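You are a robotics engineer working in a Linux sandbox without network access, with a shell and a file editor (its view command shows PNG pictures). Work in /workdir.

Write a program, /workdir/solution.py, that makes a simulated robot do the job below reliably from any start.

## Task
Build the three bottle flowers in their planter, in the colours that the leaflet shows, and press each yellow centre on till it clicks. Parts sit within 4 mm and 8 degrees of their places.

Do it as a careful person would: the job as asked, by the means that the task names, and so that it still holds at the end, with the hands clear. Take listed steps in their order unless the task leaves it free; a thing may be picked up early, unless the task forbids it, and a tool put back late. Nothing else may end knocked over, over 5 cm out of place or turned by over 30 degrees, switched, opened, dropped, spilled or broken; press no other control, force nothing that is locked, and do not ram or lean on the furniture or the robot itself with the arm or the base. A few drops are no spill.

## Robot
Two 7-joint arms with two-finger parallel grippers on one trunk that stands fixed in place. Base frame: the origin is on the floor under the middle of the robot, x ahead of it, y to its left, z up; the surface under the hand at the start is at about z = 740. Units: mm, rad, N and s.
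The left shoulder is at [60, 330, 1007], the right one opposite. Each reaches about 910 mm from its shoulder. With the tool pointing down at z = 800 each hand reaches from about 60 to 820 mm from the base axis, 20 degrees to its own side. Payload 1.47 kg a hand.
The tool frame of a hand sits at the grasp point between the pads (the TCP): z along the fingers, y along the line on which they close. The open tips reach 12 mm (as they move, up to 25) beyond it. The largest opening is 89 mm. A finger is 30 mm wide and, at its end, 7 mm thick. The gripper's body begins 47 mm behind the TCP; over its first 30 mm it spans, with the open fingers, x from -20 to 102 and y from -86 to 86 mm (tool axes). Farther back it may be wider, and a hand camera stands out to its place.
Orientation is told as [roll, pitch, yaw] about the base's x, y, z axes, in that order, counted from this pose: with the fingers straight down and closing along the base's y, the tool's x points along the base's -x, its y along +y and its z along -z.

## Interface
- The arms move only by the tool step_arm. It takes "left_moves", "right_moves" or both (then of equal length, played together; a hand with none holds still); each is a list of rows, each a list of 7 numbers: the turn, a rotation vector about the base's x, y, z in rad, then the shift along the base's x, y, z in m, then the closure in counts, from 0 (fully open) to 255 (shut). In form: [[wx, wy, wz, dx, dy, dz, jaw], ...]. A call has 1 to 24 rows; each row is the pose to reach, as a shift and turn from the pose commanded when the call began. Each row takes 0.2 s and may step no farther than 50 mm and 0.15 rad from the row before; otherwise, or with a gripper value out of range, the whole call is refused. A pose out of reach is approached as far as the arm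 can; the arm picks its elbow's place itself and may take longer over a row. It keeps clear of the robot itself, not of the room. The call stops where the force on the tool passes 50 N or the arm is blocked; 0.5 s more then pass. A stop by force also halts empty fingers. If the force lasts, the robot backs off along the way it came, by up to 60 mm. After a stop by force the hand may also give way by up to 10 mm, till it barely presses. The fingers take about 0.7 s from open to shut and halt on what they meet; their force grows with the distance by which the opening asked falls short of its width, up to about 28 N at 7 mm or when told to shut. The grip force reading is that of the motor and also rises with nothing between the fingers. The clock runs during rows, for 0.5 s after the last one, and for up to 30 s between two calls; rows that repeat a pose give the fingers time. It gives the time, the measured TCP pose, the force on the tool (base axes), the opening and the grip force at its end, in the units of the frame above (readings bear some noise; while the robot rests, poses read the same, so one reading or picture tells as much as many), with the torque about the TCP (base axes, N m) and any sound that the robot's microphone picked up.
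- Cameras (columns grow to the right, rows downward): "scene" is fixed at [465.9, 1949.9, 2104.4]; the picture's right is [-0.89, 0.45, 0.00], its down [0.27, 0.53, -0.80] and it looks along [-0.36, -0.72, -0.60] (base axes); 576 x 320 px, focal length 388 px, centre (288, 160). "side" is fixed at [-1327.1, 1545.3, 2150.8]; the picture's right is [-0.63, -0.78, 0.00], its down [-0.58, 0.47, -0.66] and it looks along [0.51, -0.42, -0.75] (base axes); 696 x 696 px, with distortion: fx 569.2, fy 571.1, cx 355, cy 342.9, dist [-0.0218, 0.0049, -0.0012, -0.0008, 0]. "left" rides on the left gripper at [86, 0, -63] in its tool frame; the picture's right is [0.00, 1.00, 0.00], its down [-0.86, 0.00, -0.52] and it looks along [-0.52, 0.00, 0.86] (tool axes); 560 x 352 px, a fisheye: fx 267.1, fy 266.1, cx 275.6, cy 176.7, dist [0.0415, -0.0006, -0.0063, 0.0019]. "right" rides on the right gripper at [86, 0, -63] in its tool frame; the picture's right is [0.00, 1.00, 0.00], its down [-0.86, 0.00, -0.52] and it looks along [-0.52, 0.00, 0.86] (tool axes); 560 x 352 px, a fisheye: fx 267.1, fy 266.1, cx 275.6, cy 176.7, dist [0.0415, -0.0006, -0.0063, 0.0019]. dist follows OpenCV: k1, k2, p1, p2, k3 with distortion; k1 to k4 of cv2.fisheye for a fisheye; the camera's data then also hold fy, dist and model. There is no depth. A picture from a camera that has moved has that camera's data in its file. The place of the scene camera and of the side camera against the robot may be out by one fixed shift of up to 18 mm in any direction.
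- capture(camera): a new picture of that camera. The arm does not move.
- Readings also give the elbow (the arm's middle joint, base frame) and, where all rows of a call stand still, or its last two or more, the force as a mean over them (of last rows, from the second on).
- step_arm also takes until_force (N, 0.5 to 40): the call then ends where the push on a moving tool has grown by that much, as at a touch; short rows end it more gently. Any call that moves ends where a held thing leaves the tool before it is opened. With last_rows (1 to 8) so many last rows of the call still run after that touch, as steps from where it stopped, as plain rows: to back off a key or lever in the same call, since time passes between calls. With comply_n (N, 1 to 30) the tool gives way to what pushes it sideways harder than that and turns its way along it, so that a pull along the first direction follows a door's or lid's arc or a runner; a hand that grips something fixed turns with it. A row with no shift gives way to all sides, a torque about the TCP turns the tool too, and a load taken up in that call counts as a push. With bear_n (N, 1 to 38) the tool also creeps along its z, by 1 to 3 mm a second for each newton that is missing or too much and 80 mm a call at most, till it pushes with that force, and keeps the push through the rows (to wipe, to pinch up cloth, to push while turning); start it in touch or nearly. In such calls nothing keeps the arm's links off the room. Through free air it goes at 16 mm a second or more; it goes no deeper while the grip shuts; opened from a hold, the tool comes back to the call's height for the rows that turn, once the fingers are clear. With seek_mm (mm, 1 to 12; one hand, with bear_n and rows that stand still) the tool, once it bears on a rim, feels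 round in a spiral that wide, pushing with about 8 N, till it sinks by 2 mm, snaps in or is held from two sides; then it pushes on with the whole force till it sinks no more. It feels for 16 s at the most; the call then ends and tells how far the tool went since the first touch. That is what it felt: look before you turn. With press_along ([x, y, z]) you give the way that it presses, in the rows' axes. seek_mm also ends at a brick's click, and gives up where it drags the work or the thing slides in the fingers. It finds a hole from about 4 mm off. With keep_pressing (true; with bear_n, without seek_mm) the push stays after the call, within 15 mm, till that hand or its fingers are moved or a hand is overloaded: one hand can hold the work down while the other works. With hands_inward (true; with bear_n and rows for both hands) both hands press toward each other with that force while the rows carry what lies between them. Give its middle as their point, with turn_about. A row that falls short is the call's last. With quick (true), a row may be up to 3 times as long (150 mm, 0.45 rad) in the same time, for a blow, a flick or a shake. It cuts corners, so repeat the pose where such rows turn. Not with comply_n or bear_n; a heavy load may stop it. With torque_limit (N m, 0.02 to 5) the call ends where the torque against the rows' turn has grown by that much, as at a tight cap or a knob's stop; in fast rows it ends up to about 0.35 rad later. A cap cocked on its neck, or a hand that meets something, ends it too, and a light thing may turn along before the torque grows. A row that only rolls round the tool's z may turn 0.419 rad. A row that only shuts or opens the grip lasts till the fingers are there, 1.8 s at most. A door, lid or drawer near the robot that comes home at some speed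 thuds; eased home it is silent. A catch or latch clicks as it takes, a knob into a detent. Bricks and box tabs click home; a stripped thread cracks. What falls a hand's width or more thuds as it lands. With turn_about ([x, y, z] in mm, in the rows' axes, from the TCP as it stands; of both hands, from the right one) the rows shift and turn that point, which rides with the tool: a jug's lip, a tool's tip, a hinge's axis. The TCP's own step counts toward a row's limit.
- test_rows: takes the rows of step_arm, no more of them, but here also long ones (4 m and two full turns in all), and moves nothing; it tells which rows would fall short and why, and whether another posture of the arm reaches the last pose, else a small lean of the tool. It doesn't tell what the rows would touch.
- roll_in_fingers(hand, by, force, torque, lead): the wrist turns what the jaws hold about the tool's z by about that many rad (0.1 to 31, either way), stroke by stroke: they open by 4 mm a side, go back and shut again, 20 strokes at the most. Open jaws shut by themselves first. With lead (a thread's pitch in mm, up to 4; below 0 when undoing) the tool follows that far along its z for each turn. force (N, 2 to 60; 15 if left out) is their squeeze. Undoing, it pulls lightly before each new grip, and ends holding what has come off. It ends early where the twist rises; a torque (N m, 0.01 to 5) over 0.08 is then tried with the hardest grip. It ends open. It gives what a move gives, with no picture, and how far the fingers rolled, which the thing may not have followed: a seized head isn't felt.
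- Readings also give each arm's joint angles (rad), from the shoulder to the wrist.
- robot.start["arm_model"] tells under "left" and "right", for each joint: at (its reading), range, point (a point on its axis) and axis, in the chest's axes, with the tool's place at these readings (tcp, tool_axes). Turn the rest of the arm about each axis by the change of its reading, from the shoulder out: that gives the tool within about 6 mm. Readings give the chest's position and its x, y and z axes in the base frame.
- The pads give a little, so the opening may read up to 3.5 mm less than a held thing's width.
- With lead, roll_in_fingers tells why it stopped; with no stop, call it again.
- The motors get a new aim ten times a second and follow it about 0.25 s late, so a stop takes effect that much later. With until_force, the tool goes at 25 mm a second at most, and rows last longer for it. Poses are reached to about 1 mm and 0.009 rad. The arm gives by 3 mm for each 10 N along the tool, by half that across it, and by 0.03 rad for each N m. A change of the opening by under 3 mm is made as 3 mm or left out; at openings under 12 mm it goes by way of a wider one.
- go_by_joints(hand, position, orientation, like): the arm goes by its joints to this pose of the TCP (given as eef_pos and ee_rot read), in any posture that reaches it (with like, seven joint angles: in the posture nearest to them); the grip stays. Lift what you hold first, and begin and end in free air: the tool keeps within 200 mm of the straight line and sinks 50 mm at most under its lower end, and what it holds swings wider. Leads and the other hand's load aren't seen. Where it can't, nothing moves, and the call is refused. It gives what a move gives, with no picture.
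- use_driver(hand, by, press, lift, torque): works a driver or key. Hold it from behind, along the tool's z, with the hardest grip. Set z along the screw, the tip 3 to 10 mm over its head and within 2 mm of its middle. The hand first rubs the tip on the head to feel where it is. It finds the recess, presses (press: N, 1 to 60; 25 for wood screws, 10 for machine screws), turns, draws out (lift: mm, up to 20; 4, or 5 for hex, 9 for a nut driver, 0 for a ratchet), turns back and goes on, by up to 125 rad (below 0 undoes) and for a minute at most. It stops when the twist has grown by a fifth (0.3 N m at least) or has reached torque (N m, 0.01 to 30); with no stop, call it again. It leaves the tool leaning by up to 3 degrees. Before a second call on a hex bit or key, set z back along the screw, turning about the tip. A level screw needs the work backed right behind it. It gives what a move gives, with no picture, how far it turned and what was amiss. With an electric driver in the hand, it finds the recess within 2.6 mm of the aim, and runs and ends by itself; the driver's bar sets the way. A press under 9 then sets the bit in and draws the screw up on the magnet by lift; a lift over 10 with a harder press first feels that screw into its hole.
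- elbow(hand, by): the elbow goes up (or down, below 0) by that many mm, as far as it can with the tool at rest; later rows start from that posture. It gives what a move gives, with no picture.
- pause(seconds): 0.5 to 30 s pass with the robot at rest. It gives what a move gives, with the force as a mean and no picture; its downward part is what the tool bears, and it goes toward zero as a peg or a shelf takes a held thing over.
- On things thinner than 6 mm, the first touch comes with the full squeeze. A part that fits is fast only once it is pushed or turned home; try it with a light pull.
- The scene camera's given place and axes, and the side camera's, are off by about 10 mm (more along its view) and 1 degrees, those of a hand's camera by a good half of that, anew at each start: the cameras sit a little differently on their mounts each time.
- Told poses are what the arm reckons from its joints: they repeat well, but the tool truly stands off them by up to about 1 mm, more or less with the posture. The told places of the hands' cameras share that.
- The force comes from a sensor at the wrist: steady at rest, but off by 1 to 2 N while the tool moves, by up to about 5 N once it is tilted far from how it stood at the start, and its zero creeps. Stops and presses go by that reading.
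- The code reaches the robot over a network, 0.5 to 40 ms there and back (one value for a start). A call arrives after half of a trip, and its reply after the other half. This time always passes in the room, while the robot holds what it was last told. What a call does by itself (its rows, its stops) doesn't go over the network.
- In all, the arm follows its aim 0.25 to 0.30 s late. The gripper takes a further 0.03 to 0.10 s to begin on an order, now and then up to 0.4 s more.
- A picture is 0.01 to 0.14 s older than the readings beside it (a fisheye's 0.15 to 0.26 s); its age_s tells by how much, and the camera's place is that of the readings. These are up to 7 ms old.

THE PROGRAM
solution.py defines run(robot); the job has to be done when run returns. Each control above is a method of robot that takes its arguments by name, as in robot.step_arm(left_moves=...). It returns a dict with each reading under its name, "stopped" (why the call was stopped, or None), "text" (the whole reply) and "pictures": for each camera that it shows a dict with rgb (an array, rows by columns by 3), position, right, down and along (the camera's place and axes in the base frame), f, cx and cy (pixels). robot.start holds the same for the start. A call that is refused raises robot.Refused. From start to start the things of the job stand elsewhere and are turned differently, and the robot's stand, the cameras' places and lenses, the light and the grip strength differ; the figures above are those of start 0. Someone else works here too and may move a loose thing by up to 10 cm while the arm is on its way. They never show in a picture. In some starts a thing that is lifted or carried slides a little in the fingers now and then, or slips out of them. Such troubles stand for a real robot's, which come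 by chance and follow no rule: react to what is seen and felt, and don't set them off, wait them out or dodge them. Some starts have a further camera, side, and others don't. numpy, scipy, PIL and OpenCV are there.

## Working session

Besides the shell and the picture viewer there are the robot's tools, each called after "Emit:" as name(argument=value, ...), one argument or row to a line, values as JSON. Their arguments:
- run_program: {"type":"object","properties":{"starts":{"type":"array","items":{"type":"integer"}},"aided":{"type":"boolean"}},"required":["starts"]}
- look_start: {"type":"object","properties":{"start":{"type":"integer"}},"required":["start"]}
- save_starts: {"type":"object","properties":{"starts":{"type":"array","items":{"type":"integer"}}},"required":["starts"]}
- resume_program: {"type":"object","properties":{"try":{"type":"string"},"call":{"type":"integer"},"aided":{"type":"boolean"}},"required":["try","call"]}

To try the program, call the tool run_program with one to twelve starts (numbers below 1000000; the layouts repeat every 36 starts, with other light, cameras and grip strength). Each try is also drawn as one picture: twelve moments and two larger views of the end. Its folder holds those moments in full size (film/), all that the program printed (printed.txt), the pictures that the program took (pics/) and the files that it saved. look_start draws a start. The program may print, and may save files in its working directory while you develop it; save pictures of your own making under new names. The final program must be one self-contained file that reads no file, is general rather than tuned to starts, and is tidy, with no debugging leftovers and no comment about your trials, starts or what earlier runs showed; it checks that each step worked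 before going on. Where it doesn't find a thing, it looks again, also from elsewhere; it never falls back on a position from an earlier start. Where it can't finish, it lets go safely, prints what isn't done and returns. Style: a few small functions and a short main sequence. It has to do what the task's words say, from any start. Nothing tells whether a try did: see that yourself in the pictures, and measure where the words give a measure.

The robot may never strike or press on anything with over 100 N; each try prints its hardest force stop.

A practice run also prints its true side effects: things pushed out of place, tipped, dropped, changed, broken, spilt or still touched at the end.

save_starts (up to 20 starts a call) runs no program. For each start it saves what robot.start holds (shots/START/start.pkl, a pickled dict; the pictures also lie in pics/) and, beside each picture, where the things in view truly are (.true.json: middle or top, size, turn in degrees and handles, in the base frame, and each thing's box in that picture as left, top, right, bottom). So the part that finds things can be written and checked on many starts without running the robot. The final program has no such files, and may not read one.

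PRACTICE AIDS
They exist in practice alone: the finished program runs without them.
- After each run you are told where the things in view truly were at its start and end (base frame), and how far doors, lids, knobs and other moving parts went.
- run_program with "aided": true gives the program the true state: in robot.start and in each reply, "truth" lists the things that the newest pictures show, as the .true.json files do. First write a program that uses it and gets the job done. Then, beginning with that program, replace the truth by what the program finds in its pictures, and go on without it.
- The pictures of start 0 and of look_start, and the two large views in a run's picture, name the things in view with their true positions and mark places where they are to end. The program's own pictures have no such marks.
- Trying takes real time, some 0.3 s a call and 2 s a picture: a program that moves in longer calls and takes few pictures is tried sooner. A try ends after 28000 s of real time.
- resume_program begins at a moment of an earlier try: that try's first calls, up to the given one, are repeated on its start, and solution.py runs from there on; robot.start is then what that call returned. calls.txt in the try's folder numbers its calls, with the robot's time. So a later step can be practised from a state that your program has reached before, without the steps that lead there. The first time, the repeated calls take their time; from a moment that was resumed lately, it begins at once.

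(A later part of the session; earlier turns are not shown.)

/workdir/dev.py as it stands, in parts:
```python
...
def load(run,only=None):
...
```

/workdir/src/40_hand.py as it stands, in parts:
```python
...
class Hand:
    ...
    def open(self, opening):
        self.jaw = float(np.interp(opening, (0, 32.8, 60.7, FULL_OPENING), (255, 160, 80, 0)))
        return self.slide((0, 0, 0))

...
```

Emit:
run_program(
  starts=[182,183,184,185,186,187,188,189],
)

```text
start 182: the program ran to its end; ended at 1100 s after 640 calls; force stops 0; side effects: none; picture: runs/039_start182/film.png
truly, at the start (base frame, mm): plaster planter middle [682.0, 52.0, 780.0], turned -97.0 degrees; flower stem middle [605.0, -345.0, 826.0], turned -90.0 degrees; leaf sleeve middle [598.0, -263.0, 787.0], turned -90.0 degrees; large petal ring middle [734.0, 402.0, 758.0], turned 99.0 degrees; small petal ring middle [567.0, 114.0, 749.0], turned -109.0 degrees; flower stem middle [690.0, -345.0, 826.0], turned -90.0 degrees; leaf sleeve middle [690.0, -263.0, 787.0], turned -90.0 degrees; large petal ring middle [551.0, 324.0, 758.0], turned -17.0 degrees; small petal ring middle [813.0, 41.0, 749.0], turned 87.0 degrees; flower stem middle [775.0, -345.0, 826.0], turned -90.0 degrees; leaf sleeve middle [782.0, -263.0, 787.0], turned -90.0 degrees; large petal ring middle [711.0, 572.0, 749.0], turned -86.0 degrees; small petal ring middle [730.0, 308.0, 758.0], turned -77.0 degrees; flower centre middle [655.0, -452.0, 747.0], turned -55.0 degrees; flower centre middle [742.0, -409.0, 747.0], turned -23.0 degrees; flower centre middle [537.0, -55.0, 747.0], turned -87.0 degrees
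truly, at the end (base frame, mm): plaster planter middle [682.0, 52.0, 780.0], turned -97.0 degrees; flower stem middle [694.0, 145.0, 847.0], turned -35.0 degrees; leaf sleeve middle [694.0, 144.0, 838.0], turned -72.0 degrees; large petal ring middle [695.0, 144.0, 885.0], turned 23.0 degrees; small petal ring middle [696.0, 143.0, 904.0], turned -67.0 degrees; flower stem middle [682.0, 52.0, 867.0], turned -86.0 degrees; leaf sleeve middle [670.0, -42.0, 824.0], turned -72.0 degrees; large petal ring middle [682.0, 52.0, 905.0], turned -97.0 degrees; small petal ring middle [681.0, 51.0, 924.0], turned -139.0 degrees; flower stem middle [670.0, -41.0, 833.0], turned -104.0 degrees; leaf sleeve middle [682.0, 51.0, 858.0], turned -72.0 degrees; large petal ring middle [670.0, -41.0, 871.0], turned -38.0 degrees; small petal ring middle [669.0, -43.0, 890.0], turned -139.0 degrees; flower centre middle [670.0, -41.0, 907.0], turned -57.0 degrees; flower centre middle [682.0, 52.0, 941.0], turned 71.0 degrees; flower centre middle [695.0, 145.0, 921.0], turned -82.0 degrees
Going on after a setback: the green stem has slipped out of the fingers
All three flowers are built.

start 183: the program ran to its end; ended at 1199 s after 708 calls; force stops 0; side effects: none; picture: runs/039_start183/film.png
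truly, at the start (base frame, mm): plaster planter middle [600.0, 4.0, 780.0], turned -85.0 degrees; flower stem middle [469.0, -413.0, 826.0], turned -94.0 degrees; leaf sleeve middle [468.0, -330.0, 787.0], turned -94.0 degrees; large petal ring middle [763.0, 468.0, 749.0], turned 7.0 degrees; small petal ring middle [481.0, 177.0, 758.0], turned 95.0 degrees; flower stem middle [554.0, -419.0, 826.0], turned -94.0 degrees; leaf sleeve middle [560.0, -337.0, 787.0], turned -94.0 degrees; large petal ring middle [610.0, 528.0, 749.0], turned -67.0 degrees; small petal ring middle [724.0, -96.0, 749.0], turned -111.0 degrees; flower stem middle [639.0, -425.0, 826.0], turned -94.0 degrees; leaf sleeve middle [652.0, -343.0, 787.0], turned -94.0 degrees; large petal ring middle [626.0, 360.0, 759.0], turned -111.0 degrees; small petal ring middle [488.0, 324.0, 758.0], turned 100.0 degrees; flower centre middle [472.0, 58.0, 747.0], turned -129.0 degrees; flower centre middle [443.0, -58.0, 747.0], turned -178.0 degrees; flower centre middle [700.0, -213.0, 756.0], turned 106.0 degrees
truly, at the end (base frame, mm): plaster planter middle [600.0, 4.0, 780.0], turned -85.0 degrees; flower stem middle [608.0, -89.0, 833.0], turned -67.0 degrees; leaf sleeve middle [600.0, 4.0, 858.0], turned -60.0 degrees; large petal ring middle [592.0, 97.0, 885.0], turned -26.0 degrees; small petal ring middle [592.0, 98.0, 904.0], turned 88.0 degrees; flower stem middle [600.0, 5.0, 867.0], turned -71.0 degrees; leaf sleeve middle [609.0, -90.0, 824.0], turned -60.0 degrees; large petal ring middle [600.0, 5.0, 905.0], turned -85.0 degrees; small petal ring middle [598.0, 4.0, 924.0], turned -127.0 degrees; flower stem middle [592.0, 97.0, 847.0], turned -117.0 degrees; leaf sleeve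 middle [592.0, 96.0, 838.0], turned -60.0 degrees; large petal ring middle [608.0, -89.0, 871.0], turned -145.0 degrees; small petal ring middle [610.0, -89.0, 890.0], turned 17.0 degrees; flower centre middle [600.0, 5.0, 941.0], turned -131.0 degrees; flower centre middle [592.0, 96.0, 921.0], turned 144.0 degrees; flower centre middle [608.0, -89.0, 907.0], turned 105.0 degrees
Going on after a setback: the green stem has slipped out of the fingers
Going on after a setback: the pink large ring is not where it was
All three flowers are built.

start 184: the program ran to its end; ended at 870 s after 495 calls; force stops 0; side effects: none; picture: runs/039_start184/film.png
truly, at the start (base frame, mm): plaster planter middle [669.0, -24.0, 780.0], turned -82.0 degrees; flower stem middle [528.0, -411.0, 826.0], turned -93.0 degrees; leaf sleeve middle [525.0, -329.0, 787.0], turned -93.0 degrees; large petal ring middle [843.0, 294.0, 749.0], turned -29.0 degrees; small petal ring middle [690.0, 234.0, 758.0], turned -66.0 degrees; flower stem middle [613.0, -415.0, 826.0], turned -93.0 degrees; leaf sleeve middle [617.0, -333.0, 787.0], turned -93.0 degrees; large petal ring middle [482.0, 349.0, 751.0], turned -39.0 degrees; small petal ring middle [676.0, 472.0, 749.0], turned 162.0 degrees; flower stem middle [698.0, -419.0, 826.0], turned -93.0 degrees; leaf sleeve middle [709.0, -337.0, 787.0], turned -93.0 degrees; large petal ring middle [587.0, 234.0, 759.0], turned -10.0 degrees; small petal ring middle [534.0, 73.0, 749.0], turned 125.0 degrees; flower centre middle [680.0, -493.0, 747.0], turned 57.0 degrees; flower centre middle [657.0, -336.0, 756.0], turned -62.0 degrees; flower centre middle [570.0, -551.0, 747.0], turned 11.0 degrees
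truly, at the end (base frame, mm): plaster planter middle [669.0, -24.0, 780.0], turned -82.0 degrees; flower stem middle [681.0, -117.0, 833.0], turned -87.0 degrees; leaf sleeve middle [682.0, -118.0, 824.0], turned -57.0 degrees; large petal ring middle [655.0, 69.0, 885.0], turned -22.0 degrees; small petal ring middle [654.0, 68.0, 904.0], turned -125.0 degrees; flower stem middle [669.0, -24.0, 867.0], turned -96.0 degrees; leaf sleeve middle [669.0, -25.0, 858.0], turned -58.0 degrees; large petal ring middle [669.0, -24.0, 905.0], turned 157.0 degrees; small petal ring middle [668.0, -22.0, 924.0], turned 92.0 degrees; flower stem middle [656.0, 69.0, 847.0], turned -47.0 degrees; leaf sleeve middle [656.0, 68.0, 838.0], turned -57.0 degrees; large petal ring middle [681.0, -117.0, 871.0], turned 38.0 degrees; small petal ring middle [681.0, -115.0, 890.0], turned 92.0 degrees; flower centre middle [656.0, 70.0, 921.0], turned 131.0 degrees; flower centre middle [681.0, -117.0, 907.0], turned -54.0 degrees; flower centre middle [669.0, -24.0, 941.0], turned 12.0 degrees
All three flowers are built.

start 185: the program ran to its end; ended at 842 s after 486 calls; force stops 0; side effects: none; picture: runs/039_start185/film.png
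truly, at the start (base frame, mm): plaster planter middle [549.0, -74.0, 780.0], turned -90.0 degrees; flower stem middle [442.0, -458.0, 826.0], turned -96.0 degrees; leaf sleeve middle [443.0, -375.0, 787.0], turned -96.0 degrees; large petal ring middle [674.0, 329.0, 758.0], turned 101.0 degrees; small petal ring middle [395.0, -86.0, 749.0], turned 30.0 degrees; flower stem middle [526.0, -466.0, 826.0], turned -96.0 degrees; leaf sleeve middle [534.0, -384.0, 787.0], turned -96.0 degrees; large petal ring middle [504.0, 376.0, 752.0], turned -36.0 degrees; small petal ring middle [718.0, 212.0, 750.0], turned 0.0 degrees; flower stem middle [611.0, -474.0, 826.0], turned -96.0 degrees; leaf sleeve middle [626.0, -393.0, 787.0], turned -96.0 degrees; large petal ring middle [404.0, 94.0, 751.0], turned 179.0 degrees; small petal ring middle [642.0, 88.0, 758.0], turned -6.0 degrees; flower centre middle [680.0, -152.0, 747.0], turned -6.0 degrees; flower centre middle [437.0, 3.0, 747.0], turned -141.0 degrees; flower centre middle [559.0, -302.0, 756.0], turned 82.0 degrees
truly, at the end (base frame, mm): plaster planter middle [549.0, -74.0, 780.0], turned -90.0 degrees; leaf sleeve middle [549.0, -169.0, 824.0], turned -64.0 degrees; large petal ring middle [549.0, 20.0, 885.0], turned 90.0 degrees; small petal ring middle [550.0, 22.0, 904.0], turned 84.0 degrees; flower stem middle [549.0, -168.0, 833.0], turned -71.0 degrees; leaf sleeve middle [550.0, 19.0, 838.0], turned -65.0 degrees; large petal ring middle [549.0, -73.0, 905.0], turned -34.0 degrees; small petal ring middle [551.0, -73.0, 924.0], turned 7.0 degrees; flower stem middle [549.0, 20.0, 847.0], turned -101.0 degrees; leaf sleeve middle [549.0, -75.0, 858.0], turned -64.0 degrees; large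 petal ring middle [550.0, -168.0, 871.0], turned 150.0 degrees; small petal ring middle [551.0, -168.0, 890.0], turned 13.0 degrees; flower centre middle [550.0, -168.0, 907.0], turned -25.0 degrees; flower centre middle [549.0, -74.0, 941.0], turned -178.0 degrees; flower centre middle [549.0, 20.0, 921.0], turned 83.0 degrees; flower second parts board middle [535.0, -371.0, 756.0], turned -96.0 degrees
All three flowers are built.

start 186: the program ran to its end; ended at 883 s after 500 calls; force stops 0; side effects: none; picture: runs/039_start186/film.png
truly, at the start (base frame, mm): plaster planter middle [616.0, -4.0, 780.0], turned -80.0 degrees; flower stem middle [534.0, -400.0, 826.0], turned -92.0 degrees; leaf sleeve middle [529.0, -318.0, 787.0], turned -92.0 degrees; large petal ring middle [813.0, 372.0, 749.0], turned -174.0 degrees; small petal ring middle [557.0, 352.0, 758.0], turned 12.0 degrees; flower stem middle [619.0, -403.0, 826.0], turned -92.0 degrees; leaf sleeve middle [621.0, -321.0, 787.0], turned -92.0 degrees; large petal ring middle [481.0, 530.0, 749.0], turned -94.0 degrees; small petal ring middle [559.0, 256.0, 758.0], turned -28.0 degrees; flower stem middle [704.0, -405.0, 826.0], turned -92.0 degrees; leaf sleeve middle [713.0, -323.0, 787.0], turned -92.0 degrees; large petal ring middle [476.0, 103.0, 749.0], turned 66.0 degrees; small petal ring middle [729.0, 130.0, 749.0], turned -165.0 degrees; flower centre middle [637.0, -185.0, 756.0], turned 144.0 degrees; flower centre middle [747.0, -64.0, 747.0], turned -80.0 degrees; flower centre middle [683.0, -235.0, 756.0], turned -114.0 degrees
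truly, at the end (base frame, mm): plaster planter middle [616.0, -4.0, 780.0], turned -80.0 degrees; flower stem middle [599.0, 88.0, 847.0], turned -40.0 degrees; leaf sleeve middle [634.0, -98.0, 824.0], turned -54.0 degrees; large petal ring middle [600.0, 88.0, 885.0], turned -140.0 degrees; small petal ring middle [600.0, 87.0, 904.0], turned -51.0 degrees; flower stem middle [616.0, -3.0, 867.0], turned -87.0 degrees; leaf sleeve middle [600.0, 88.0, 838.0], turned -55.0 degrees; large petal ring middle [616.0, -3.0, 905.0], turned -80.0 degrees; small petal ring middle [617.0, -4.0, 924.0], turned -50.0 degrees; flower stem middle [633.0, -97.0, 833.0], turned -88.0 degrees; leaf sleeve middle [617.0, -4.0, 858.0], turned -54.0 degrees; large petal ring middle [633.0, -97.0, 871.0], turned 103.0 degrees; small petal ring middle [632.0, -96.0, 890.0], turned 166.0 degrees; flower centre middle [599.0, 88.0, 921.0], turned 143.0 degrees; flower centre middle [616.0, -3.0, 941.0], turned -62.0 degrees; flower centre middle [633.0, -97.0, 907.0], turned -115.0 degrees
All three flowers are built.

start 187: the program ran to its end; ended at 905 s after 509 calls; force stops 0; side effects: none; picture: runs/039_start187/film.png
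truly, at the start (base frame, mm): plaster planter middle [651.0, 40.0, 780.0], turned -102.0 degrees; flower stem middle [583.0, -355.0, 826.0], turned -84.0 degrees; leaf sleeve middle [567.0, -274.0, 787.0], turned -84.0 degrees; large petal ring middle [669.0, 391.0, 758.0], turned -88.0 degrees; small petal ring middle [616.0, 230.0, 758.0], turned 113.0 degrees; flower stem middle [667.0, -346.0, 826.0], turned -84.0 degrees; leaf sleeve middle [659.0, -265.0, 787.0], turned -84.0 degrees; large petal ring middle [489.0, 425.0, 755.0], turned 123.0 degrees; small petal ring middle [770.0, 302.0, 758.0], turned -105.0 degrees; flower stem middle [752.0, -337.0, 826.0], turned -84.0 degrees; leaf sleeve middle [750.0, -255.0, 787.0], turned -84.0 degrees; large petal ring middle [740.0, 580.0, 749.0], turned 157.0 degrees; small petal ring middle [480.0, 129.0, 749.0], turned -169.0 degrees; flower centre middle [490.0, -22.0, 747.0], turned 114.0 degrees; flower centre middle [540.0, 24.0, 747.0], turned -95.0 degrees; flower centre middle [488.0, -246.0, 747.0], turned 48.0 degrees
truly, at the end (base frame, mm): plaster planter middle [651.0, 40.0, 780.0], turned -102.0 degrees; flower stem middle [631.0, -52.0, 833.0], turned -85.0 degrees; leaf sleeve middle [671.0, 131.0, 838.0], turned -76.0 degrees; large petal ring middle [671.0, 132.0, 885.0], turned -102.0 degrees; small petal ring middle [670.0, 133.0, 904.0], turned 143.0 degrees; flower stem middle [651.0, 40.0, 867.0], turned -85.0 degrees; leaf sleeve middle [631.0, -53.0, 824.0], turned -77.0 degrees; large petal ring middle [651.0, 40.0, 905.0], turned 138.0 degrees; small petal ring middle [650.0, 39.0, 924.0], turned -144.0 degrees; flower stem middle [671.0, 132.0, 847.0], turned -20.0 degrees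; leaf sleeve middle [651.0, 39.0, 858.0], turned -77.0 degrees; large petal ring middle [631.0, -51.0, 871.0], turned -162.0 degrees; small petal ring middle [630.0, -52.0, 890.0], turned -144.0 degrees; flower centre middle [631.0, -51.0, 907.0], turned 153.0 degrees; flower centre middle [671.0, 132.0, 921.0], turned -118.0 degrees; flower centre middle [651.0, 40.0, 941.0], turned 45.0 degrees
All three flowers are built.

start 188: the program ran to its end; ended at 844 s after 490 calls; force stops 0; side effects: none; picture: runs/039_start188/film.png
truly, at the start (base frame, mm): plaster planter middle [489.0, -102.0, 780.0], turned -85.0 degrees; flower stem middle [405.0, -495.0, 826.0], turned -90.0 degrees; leaf sleeve middle [398.0, -413.0, 787.0], turned -90.0 degrees; large petal ring middle [691.0, 221.0, 749.0], turned -43.0 degrees; small petal ring middle [508.0, 347.0, 749.0], turned 24.0 degrees; flower stem middle [490.0, -495.0, 826.0], turned -90.0 degrees; leaf sleeve middle [490.0, -413.0, 787.0], turned -90.0 degrees; large petal ring middle [313.0, 256.0, 750.0], turned 31.0 degrees; small petal ring middle [597.0, -87.0, 749.0], turned -2.0 degrees; flower stem middle [575.0, -495.0, 826.0], turned -90.0 degrees; leaf sleeve middle [582.0, -413.0, 787.0], turned -90.0 degrees; large petal ring middle [483.0, 256.0, 758.0], turned -92.0 degrees; small petal ring middle [478.0, 126.0, 758.0], turned -92.0 degrees; flower centre middle [346.0, -110.0, 747.0], turned -48.0 degrees; flower centre middle [398.0, -604.0, 747.0], turned -88.0 degrees; flower centre middle [784.0, -401.0, 747.0], turned 110.0 degrees
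truly, at the end (base frame, mm): plaster planter middle [489.0, -102.0, 780.0], turned -85.0 degrees; flower stem middle [496.0, -196.0, 833.0], turned -119.0 degrees; leaf sleeve middle [497.0, -197.0, 824.0], turned -61.0 degrees; large petal ring middle [482.0, -8.0, 885.0], turned -85.0 degrees; small petal ring middle [483.0, -8.0, 904.0], turned 16.0 degrees; flower stem middle [489.0, -102.0, 867.0], turned -95.0 degrees; leaf sleeve middle [489.0, -104.0, 858.0], turned -60.0 degrees; large petal ring middle [488.0, -103.0, 905.0], turned -26.0 degrees; small petal ring middle [490.0, -102.0, 924.0], turned 17.0 degrees; flower stem middle [481.0, -9.0, 847.0], turned -99.0 degrees; leaf sleeve middle [482.0, -10.0, 838.0], turned -59.0 degrees; large petal ring middle [496.0, -196.0, 871.0], turned -87.0 degrees; small petal ring middle [496.0, -197.0, 890.0], turned -128.0 degrees; flower centre middle [482.0, -9.0, 921.0], turned -25.0 degrees; flower centre middle [496.0, -196.0, 907.0], turned -83.0 degrees; flower centre middle [489.0, -103.0, 941.0], turned 143.0 degrees
All three flowers are built.

start 189: the program ran to its end; ended at 835 s after 481 calls; force stops 0; side effects: none; picture: runs/039_start189/film.png
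truly, at the start (base frame, mm): plaster planter middle [535.0, -3.0, 780.0], turned -83.0 degrees; flower stem middle [427.0, -423.0, 826.0], turned -88.0 degrees; leaf sleeve middle [417.0, -341.0, 787.0], turned -88.0 degrees; large petal ring middle [847.0, 285.0, 749.0], turned -20.0 degrees; small petal ring middle [411.0, 232.0, 758.0], turned -23.0 degrees; flower stem middle [512.0, -420.0, 826.0], turned -88.0 degrees; leaf sleeve middle [509.0, -338.0, 787.0], turned -88.0 degrees; large petal ring middle [414.0, 439.0, 758.0], turned 34.0 degrees; small petal ring middle [545.0, 195.0, 758.0], turned -58.0 degrees; flower stem middle [597.0, -416.0, 826.0], turned -88.0 degrees; leaf sleeve middle [600.0, -334.0, 787.0], turned -88.0 degrees; large petal ring middle [529.0, 385.0, 758.0], turned -91.0 degrees; small petal ring middle [431.0, 119.0, 749.0], turned -101.0 degrees; flower centre middle [717.0, -146.0, 747.0], turned -176.0 degrees; flower centre middle [642.0, -19.0, 747.0], turned 96.0 degrees; flower centre middle [775.0, -318.0, 747.0], turned -29.0 degrees
truly, at the end (base frame, mm): plaster planter middle [535.0, -3.0, 780.0], turned -83.0 degrees; flower stem middle [546.0, -97.0, 833.0], turned -70.0 degrees; leaf sleeve middle [547.0, -97.0, 824.0], turned -58.0 degrees; large petal ring middle [523.0, 90.0, 885.0], turned 37.0 degrees; small petal ring middle [524.0, 89.0, 904.0], turned -53.0 degrees; flower stem middle [535.0, -3.0, 867.0], turned -56.0 degrees; leaf sleeve middle [536.0, -4.0, 858.0], turned -59.0 degrees; large petal ring middle [536.0, -4.0, 905.0], turned 37.0 degrees; small petal ring middle [537.0, -5.0, 924.0], turned -54.0 degrees; flower stem middle [524.0, 90.0, 847.0], turned -65.0 degrees; leaf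 sleeve middle [524.0, 89.0, 838.0], turned -58.0 degrees; large petal ring middle [547.0, -97.0, 871.0], turned -143.0 degrees; small petal ring middle [545.0, -98.0, 890.0], turned -125.0 degrees; flower centre middle [546.0, -97.0, 907.0], turned -164.0 degrees; flower centre middle [536.0, -3.0, 941.0], turned 144.0 degrees; flower centre middle [523.0, 91.0, 921.0], turned -22.0 degrees
All three flowers are built.
```

```bash
cd /workdir; ls runs/039_start182 runs/039_start182/film | head -50; ls runs/039_start182/pics | head -20; ls runs/039_start182/pics | wc -l; grep -n "slipped" solution.py
```

```text
runs/039_start182:
calls.txt
film
film.png
pics
printed.txt
solution.py

runs/039_start182/film:
00_0s.png
01_36s.png
02_85s.png
03_136s.png
04_191s.png
05_270s.png
06_378s.png
07_523s.png
08_720s.png
09_844s.png
10_987s.png
11_1100s.png
000_left.json
000_left.png
000_right.json
000_right.png
000_scene.json
000_scene.png
000_side.json
000_side.png
010_left.json
010_left.png
012_left.json
012_left.png
016_left.json
016_left.png
018_left.json
018_left.png
021_left.json
021_left.png
024_left.json
024_left.png
282
1449:            raise Setback(f"the {part.name} has slipped out of the fingers")
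```

View /workdir/runs/039_start182/film.png

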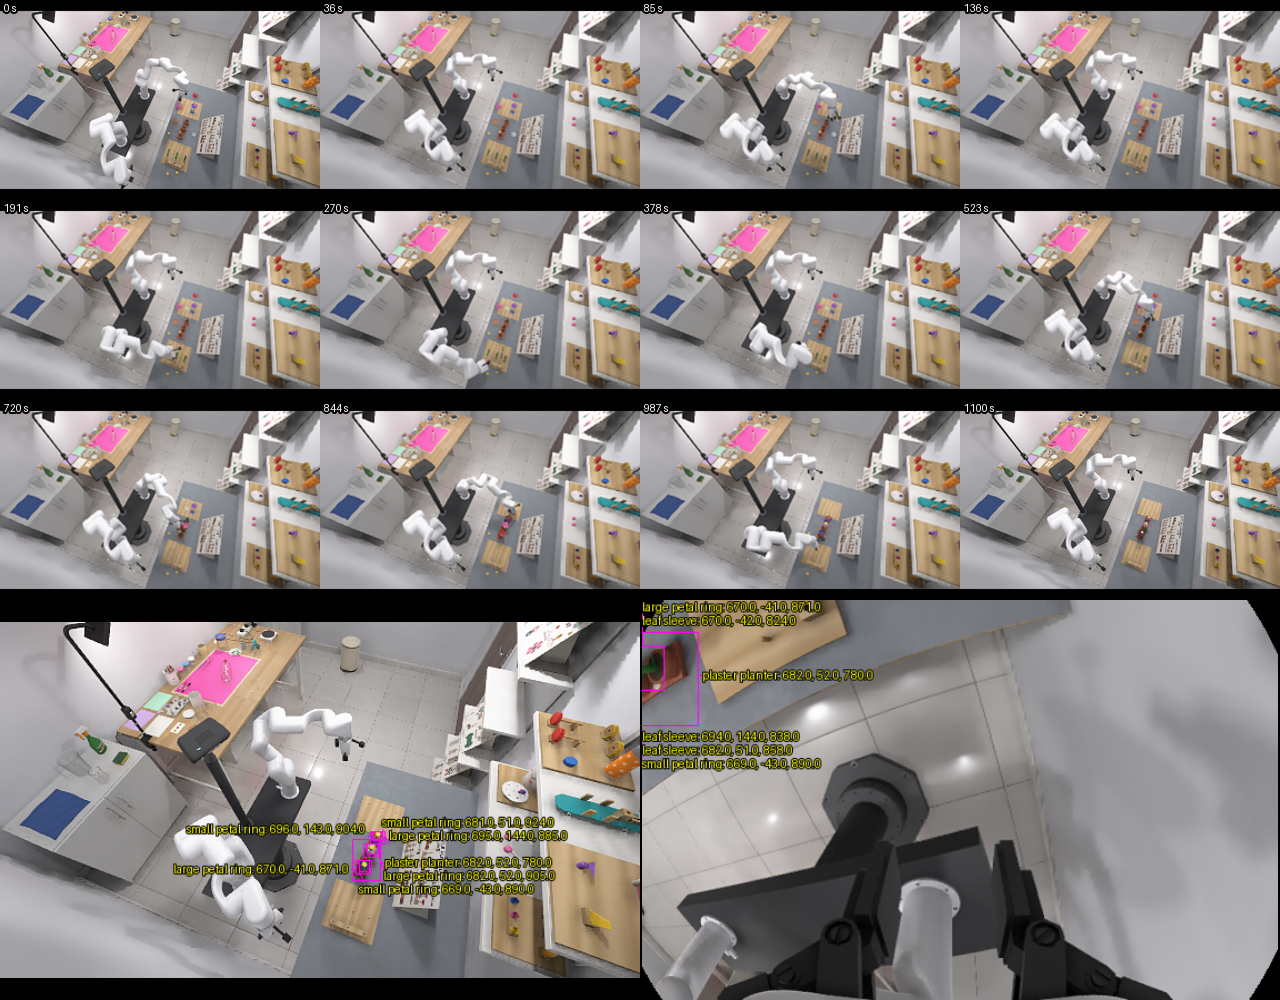

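```bash
cd /workdir && cat sheet.py; sed -n 1430,1460p solution.py; ls runs/039_start182/pics/*.png | tr '\n' ' ' | sed 's#runs/039_start182/pics/##g'; echo; grep -n -i "thud\|click\|left the\|leaves" runs/039_start182/calls.txt | head -20; head -5 runs/039_start182/calls.txt | cut -c1-300
```

```text
# sheet.py run first count [cols]: sheet of the program's pictures by order (negative = from the end)
import sys,glob,cv2,numpy as np
fs=sorted(glob.glob(f'runs/{sys.argv[1]}/pics/*.png')); fs=[f for f in fs if '/000_' not in f]
a=int(sys.argv[2]); fs=fs[a:][:int(sys.argv[3])]; n=int(sys.argv[4]) if len(sys.argv)>4 else 4
ims=[]
for f in fs:
    im=cv2.resize(cv2.imread(f),(420,264),interpolation=cv2.INTER_AREA); cv2.putText(im,f.split('/')[-1],(5,18),0,.5,(0,255,255),1); ims.append(im)
while len(ims)%n: ims.append(ims[0]*0)
cv2.imwrite(sys.argv[5] if len(sys.argv)>5 else 'v/a.png',np.vstack([np.hstack(ims[k:k+n]) for k in range(0,len(ims),n)]))
                return
        raise Stuck(f"the {part.name} is lost")

    def find_planter_again(self):
        planter, share = find_planter(self.look_about(self.table.planter[:3, 3] + UP * 40, 380, 3, []))
        if share > 0.3:
            self.table.move_planter(planter)

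    # ---- holding

    def holding(self):
        return self.hand.opening > 0.65 * self.width

    def check_grip(self):
        if self.part is not None and not self.holding():
            part, self.part = self.part, None
            part.lose(self.hand.pose @ self.held)
            self.struck |= {pot for pot in range(3)
                            if np.linalg.norm(part.last_seen[:2] - self.table.on_pot(pot, 0)[:2, 3]) < 150}
            raise Setback(f"the {part.name} has slipped out of the fingers")

    def measure_grip(self, view, wary=True):
        """Finds how the part sits between the fingers. A big change, or if wary any, takes a clearly better fit."""
        view, shape, pads = view.in_frame(self.hand.pose), self.part.shape, frame(UP * 18)
        freedom, reaches = (2, 0.5, 2, 0.02, 0.01 if self.part.kind is CENTRE_KIND else 0.08, 0.05), (6, 4, 2.5, 2)
        if not wary:
            held, share = fit([view], shape, self.held, freedom, reaches)
            self.held = held if share > 0.45 else self.held
        starts = [self.held] + [self.held @ upright((0, 0, 0), roll) for roll in (-0.35, 0.35) if self.part.kind.period]
        starts += [pads @ frame(rotation=turn([0, swing, 0])) @ inverse(pads) @ self.held for swing in (-0.2, 0.2)]
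        starts += [moved(self.held, -self.hand.pose[2, :3] * sink) for sink in (5, 12)]
000_left.png 000_right.png 000_scene.png 000_side.png 010_left.png 012_left.png 016_left.png 018_left.png 021_left.png 024_left.png 028_left.png 034_right.png 037_right.png 040_right.png 043_right.png 045_right.png 049_right.png 052_right.png 064_left.png 067_left.png 073_left.png 093_right.png 096_right.png 102_right.png 107_right.png 109_right.png 111_right.png 121_right.png 127_right.png 131_right.png 137_right.png 142_right.png 144_right.png 146_right.png 154_right.png 159_right.png 161_right.png 167_right.png 171_right.png 175_right.png 181_right.png 189_right.png 192_right.png 201_right.png 205_right.png 208_right.png 219_right.png 233_right.png 236_right.png 239_right.png 242_right.png 253_right.png 283_right.png 291_right.png 302_left.png 304_left.png 309_left.png 313_left.png 315_left.png 317_left.png 327_left.png 330_left.png 333_left.png 344_left.png 352_right.png 354_right.png 360_right.png 364_right.png 366_right.png 368_right.png 377_right.png 381_right.png 383_right.png 388_right.png 391_right.png 393_right.png 396_right.png 404_right.png 413_left.png 415_left.png 420_left.png 424_left.png 426_left.png 428_left.png 436_left.png 442_left.png 445_left.png 451_left.png 460_left.png 462_left.png 464_left.png 471_left.png 476_left.png 478_left.png 484_left.png 488_left.png 490_left.png 492_left.png 499_left.png 503_left.png 506_left.png 512_left.png 515_left.png 517_left.png 519_left.png 526_left.png 531_left.png 533_left.png 539_left.png 543_left.png 545_left.png 547_left.png 554_left.png 559_left.png 561_left.png 568_left.png 572_left.png 574_left.png 576_left.png 583_left.png 592_right.png 594_right.png 599_right.png 604_right.png 606_right.png 608_right.png 619_right.png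 627_right.png 630_right.png 636_right.png 641_right.png 643_right.png 645_right.png 656_right.png 666_left.png 668_left.png 673_left.png 677_left.png 679_left.png 681_left.png 692_left.png 
1 1.0 s step_arm
2 2.1 s step_arm
3 5.6 s go_by_joints
4 7.0 s step_arm
5 10.5 s go_by_joints
```

```bash
cd /workdir && python3 sheet.py 039_start182 0 12 4 v/a.png && python3 sheet.py 039_start182 17 20 4 v/b.png
```

```text
(no output)
```

View /workdir/v/a.png

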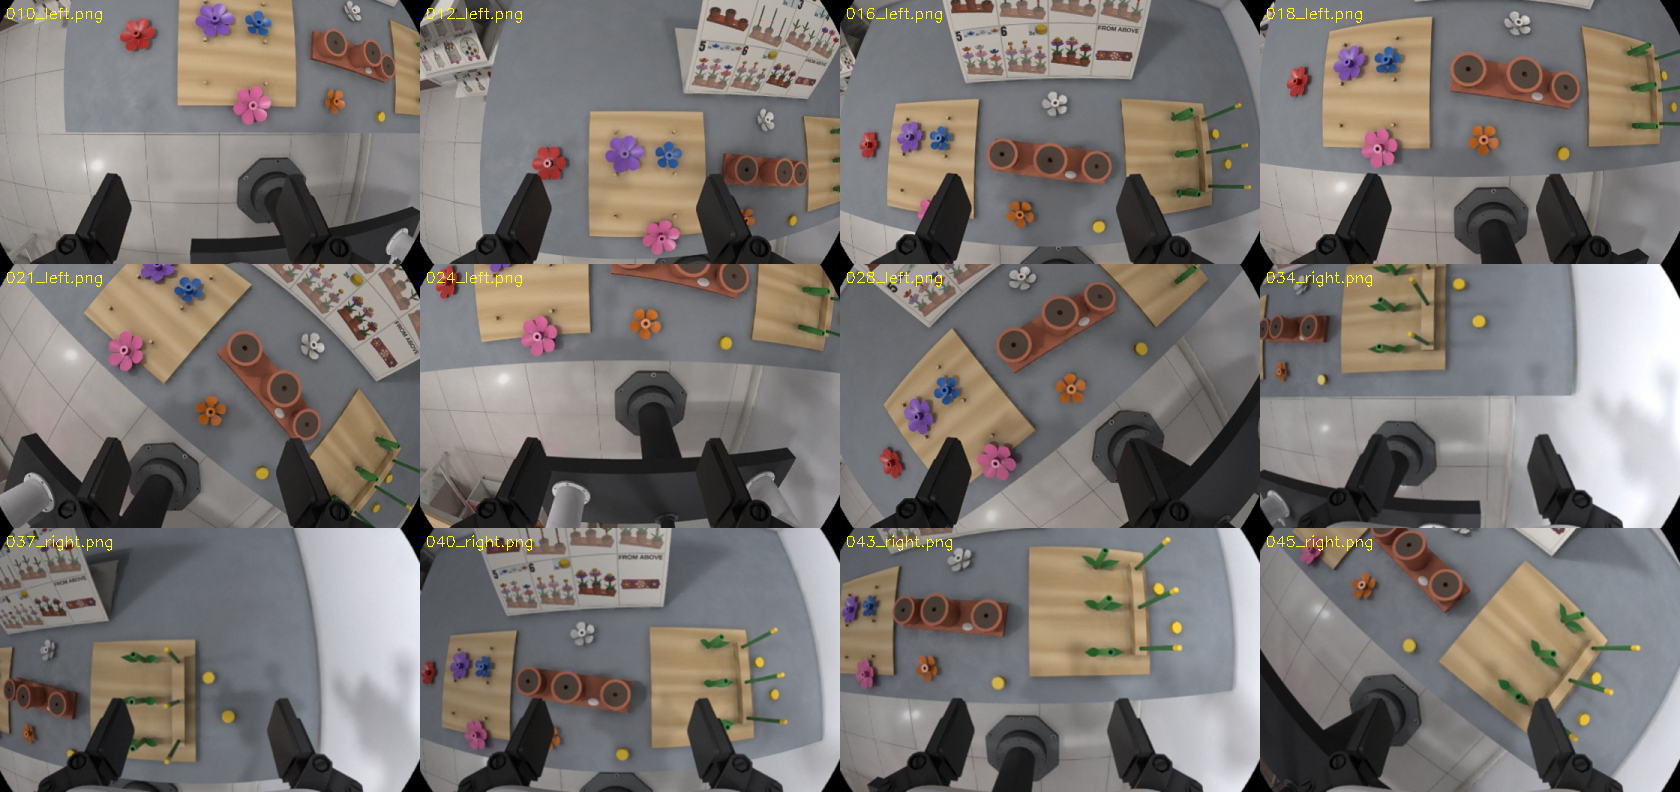

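View /workdir/v/b.png

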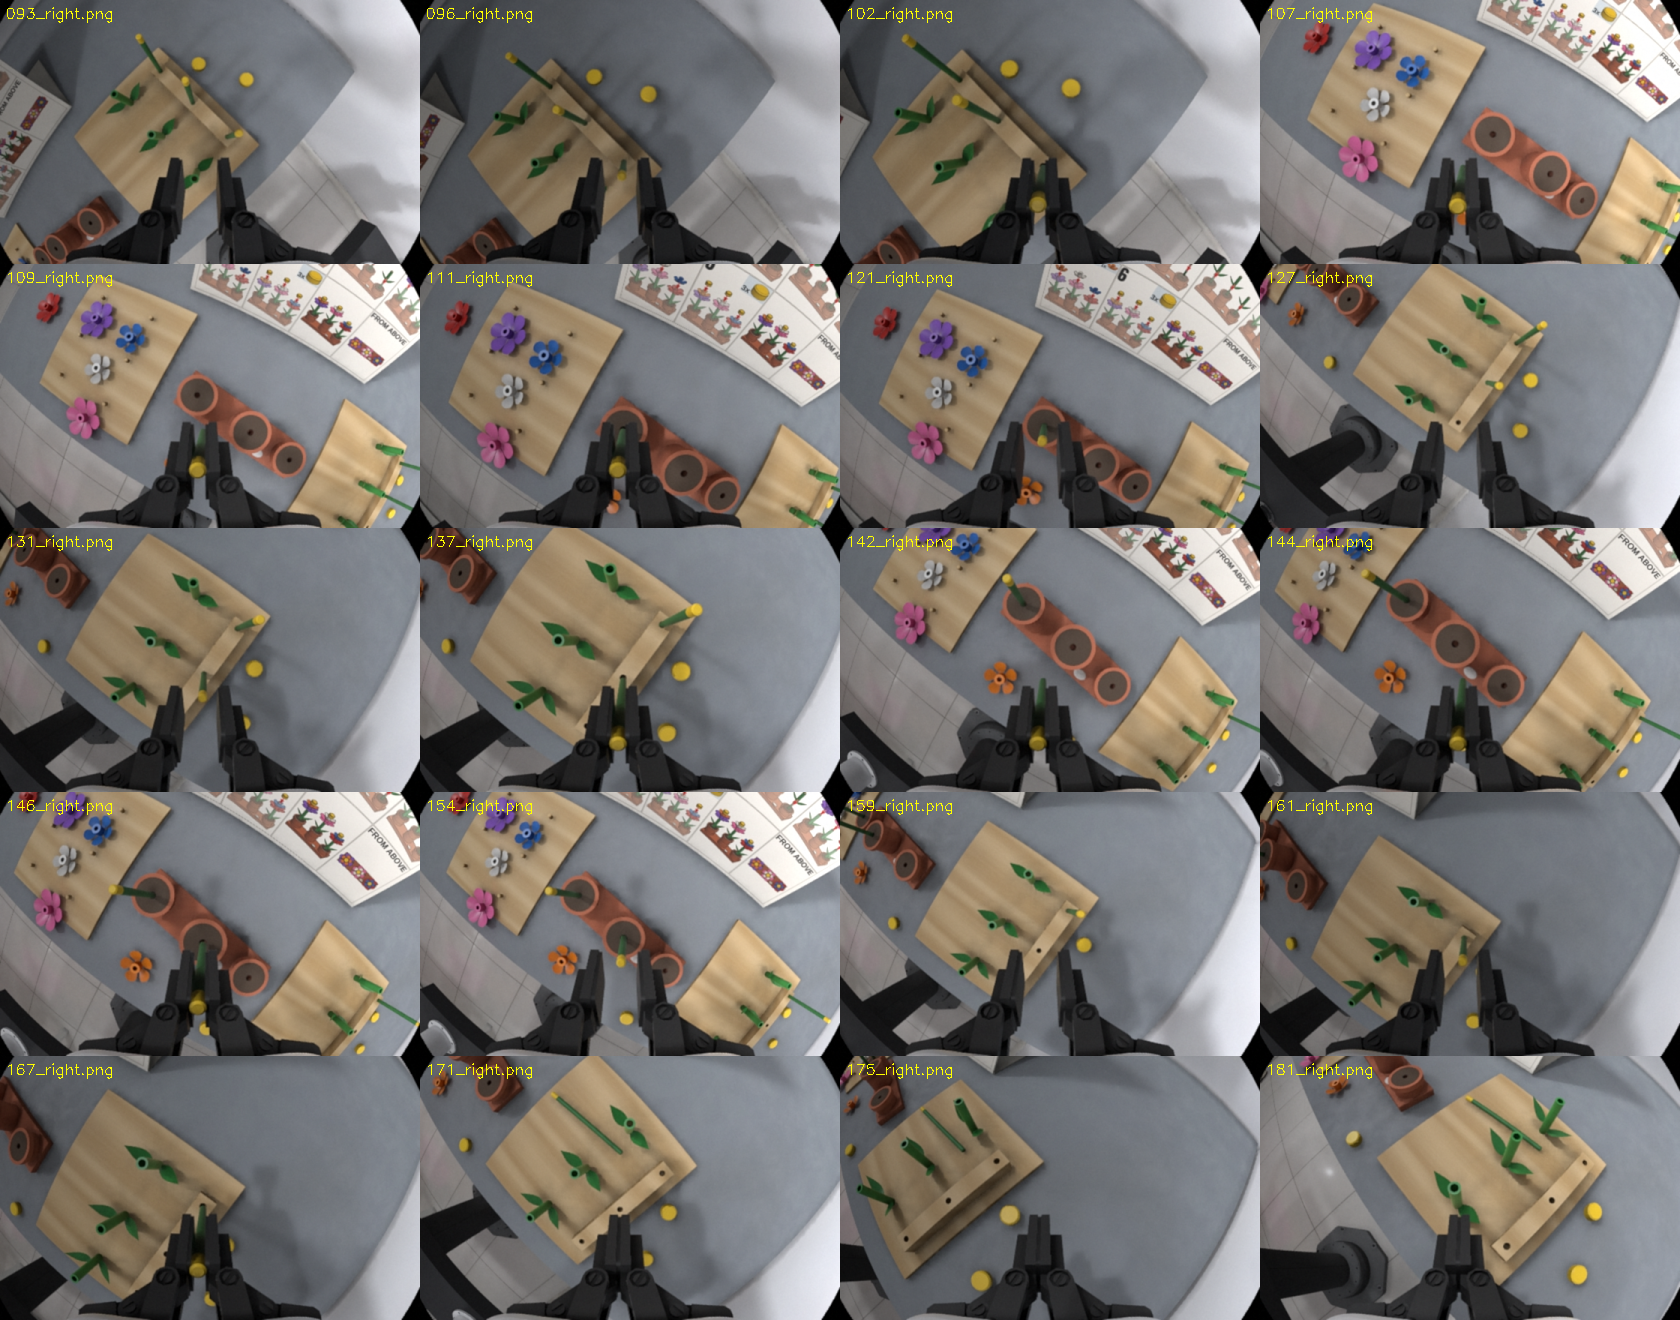

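```bash
cd /workdir && cat > cmpcol.py <<'E'
import sys,glob,json,cv2,numpy as np
from scipy.spatial.transform import Rotation
def cams(run):
    for f in sorted(glob.glob(f'runs/{run}/pics/*.json')):
        if 'true' in f or 'scene' in f or 'side' in f: continue
        yield f[:-5]+'.png', json.load(open(f))
def render(png,c,centre,half,size=(330,230),up=np.array([0,0,1.])):
    p=np.array(c['position']);R=np.array([c['right'],c['down'],c['along']])
    z=centre-p;d=np.linalg.norm(z);z/=d
    x=np.array([0,-1.,0]);x-=z*(x@z);x/=np.linalg.norm(x);y=np.cross(z,x)
    u,v=np.meshgrid(np.linspace(-half,half,size[0]),np.linspace(-half,half,size[1])*size[1]/size[0])
    P=(z*d+u[...,None]*x+v[...,None]*y)@R.T
    r=np.hypot(P[...,0],P[...,1]);th=np.arctan2(r,P[...,2]);k=c['dist']
    t=th*(1+k[0]*th**2+k[1]*th**4+k[2]*th**6+k[3]*th**8)
    f=c.get('f',c.get('fx'))
    mx=(f*t*P[...,0]/r+c['cx']).astype('f4');my=(c.get('fy',f)*t*P[...,1]/r+c['cy']).astype('f4')
    im=cv2.imread(png)
    inside=((mx>0)&(mx<559)&(my>0)&(my<300)).mean()
    return cv2.remap(im,mx,my,cv2.INTER_CUBIC),inside,d
rows=[]
for a in sys.argv[1:]:
    run,x,y=a.split(',');pl=np.array([float(x),float(y),780.])
    cs=list(cams(run))
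    c0=cs[0][1]
    lf=pl+np.array([215,-70,20.])
    best=max(cs[:60],key=lambda pc:(lambda o:o[1]*3-o[2]/600)(render(*pc,lf,110,(33,23))))
    a1=render(*best,lf,130)[0]
    a2=render(*cs[-1],pl+[0,0,130],170)[0]
    a3=render(*cs[-2],pl+[0,0,130],170)[0]
    cv2.putText(a1,run[-3:],(5,20),0,.7,(0,0,255),2)
    rows.append(np.hstack([a1,a2]))
while len(rows)%2: rows.append(rows[0]*0)
cv2.imwrite('v/c.png',np.vstack([np.hstack(rows[k:k+2]) for k in range(0,len(rows),2)]))
E
cat runs/039_start182/pics/016_left.json | head -c 700; echo; python3 cmpcol.py 039_start182,682,52 039_start183,600,4 039_start184,669,-24 039_start185,549,-74 039_start186,616,-4 039_start187,651,40 039_start188,489,-102 039_start189,535,-3
```

```text
{"position": [659.7, 59.4, 1184.4], "right": [-0.0002, -1.0, -0.0025], "down": [-0.9794, 0.0007, -0.2019], "along": [0.2019, 0.0025, -0.9795], "f": 267.1, "cx": 275.6, "cy": 176.7, "fy": 266.1, "dist": [0.0415, -0.0006, -0.0063, 0.0019], "model": "fisheye", "age_s": 0.185}
```

View /workdir/v/c.png

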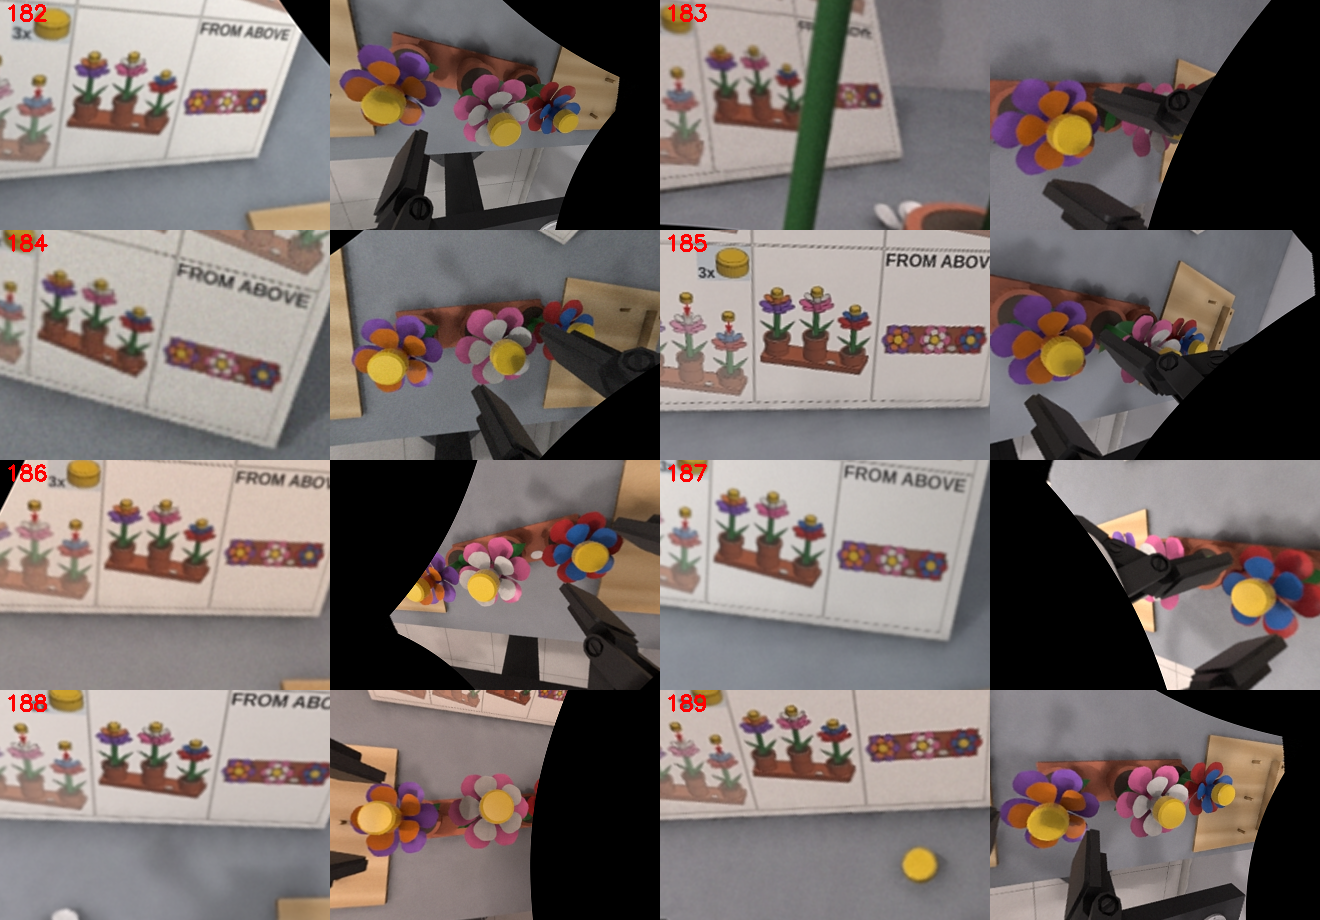

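```bash
cd /workdir && python3 sheet.py 039_start183 17 20 4 v/b.png; sed -n 1,75p solution.py; grep -n -i "leaflet" solution.py; cat runs/038_start180/printed.txt runs/038_start181/printed.txt; cmp solution.py runs/039_start182/solution.py && echo same
```

```text
"""Builds three flowers in their planter: stems, leaf sleeves, large rings, small rings and centres, in that order.

The hand cameras find everything by fitting known shapes to coloured edges. Each part is gripped, measured in the
fingers, threaded by feel and checked by sight or by its click. A part that was moved or dropped is searched for.
"""
from contextlib import suppress
from copy import copy
from dataclasses import dataclass
from functools import lru_cache
from itertools import permutations

import cv2
import numpy as np
from scipy.ndimage import gaussian_filter
from scipy.optimize import least_squares
from scipy.spatial.transform import Rotation

# ---------------------------------------------------------------- frames (mm, rad)

TABLE = 740.0
FULL_OPENING = 88.9
UP = np.array([0.0, 0.0, 1.0])
TOOL_DOWN = np.diag([-1.0, 1.0, -1.0])


def turn(vector):
    return Rotation.from_rotvec(np.array(vector, float)).as_matrix()


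def turn_vector(matrix):
    return Rotation.from_matrix(matrix).as_rotvec()


def frame(position=(0, 0, 0), rotation=np.eye(3)):
    pose = np.eye(4)
    pose[:3, :3], pose[:3, 3] = rotation, position
    return pose


def upright(position, yaw=0.0):
    return frame(position, turn(UP * yaw))


def moved(pose, shift):
    return frame(shift) @ pose


def apply(pose, points):
    return np.asarray(points, float) @ pose[:3, :3].T + pose[:3, 3]


def inverse(pose):
    return np.linalg.inv(pose)


def unit(vector):
    return vector / (np.linalg.norm(vector, axis=-1, keepdims=True) + 1e-12)


def yaw_of(pose):
    return np.arctan2(pose[1, 0] - pose[0, 1], pose[0, 0] + pose[1, 1])


def tilt_of(pose):
    return np.arccos(np.clip(pose[2, 2], -1, 1))


def wrap(angle, period=2 * np.pi):
    return (angle + period / 2) % period - period / 2


def ramp(value, low, high):
    return np.clip((value - low) / (high - low), 0, 1)


130:SHEET = frame((0, 0, 4), turn([0, 0.524, 0]))  # the leaflet's frame lies in the middle of its foot, x toward its back
131:LEAFLET = {"white": [apply(SHEET, box((0,), (-211, 211), (0, 301)))]}
132:LEAFLET_AND_FOOT = {"white": LEAFLET["white"] + [box((0, 304), (-212, 212), (0, 3))]}
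154:    yaw: float      # its turn against the planter in the leaflet
724:def find_leaflet(views, planter):
727:    return fit(views, LEAFLET, guess @ frame((-10, 0, 0)), (15, 15, 0, 0, 0, 0.05), (10, 6, 4, 2))
730:def read_leaflet(views, leaflet, kind):
736:        patch, around = (sample(view.rgb, view.project(apply(leaflet @ SHEET, box(
745:    tints = [sum(tint(view, spot) for view in best_views(views, apply(leaflet @ SHEET, (0, *spot)), 3))
1092:    """The turns against the planter in which a part looks as in the leaflet."""
1099:    def __init__(self, planter, leaflet, wood, parts):
1100:        self.planter, self.leaflet, self.wood, self.parts = planter, leaflet, wood, parts
1113:        self.ground = paint(np.float32(TABLE + 9 * self.boards), fixtures + [apply(leaflet, slab) for slab in EASEL])
1300:        leaflet, leaflet_share = find_leaflet(views, planter)
1301:        beside = [view.without(pieces_of(LEAFLET_AND_FOOT, leaflet)) for view in views]
1304:        missing += [name for name, share in (("planter", planter_share), ("leaflet", leaflet_share)) if share < 0.3]
1306:            colours = {kind: read_leaflet(views, leaflet, kind) if kind.name in PRINTED_RINGS else kind.colours
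1308:            return Table(planter, leaflet, plan_map(beside, "wood", TABLE + 9), parts), colours
1390:            views.append(view.without(pieces_of(LEAFLET_AND_FOOT, self.table.leaflet) + held + without))
All three flowers are built.
Going on after a setback: the fingers missed the yellow centre
All three flowers are built.
same
```

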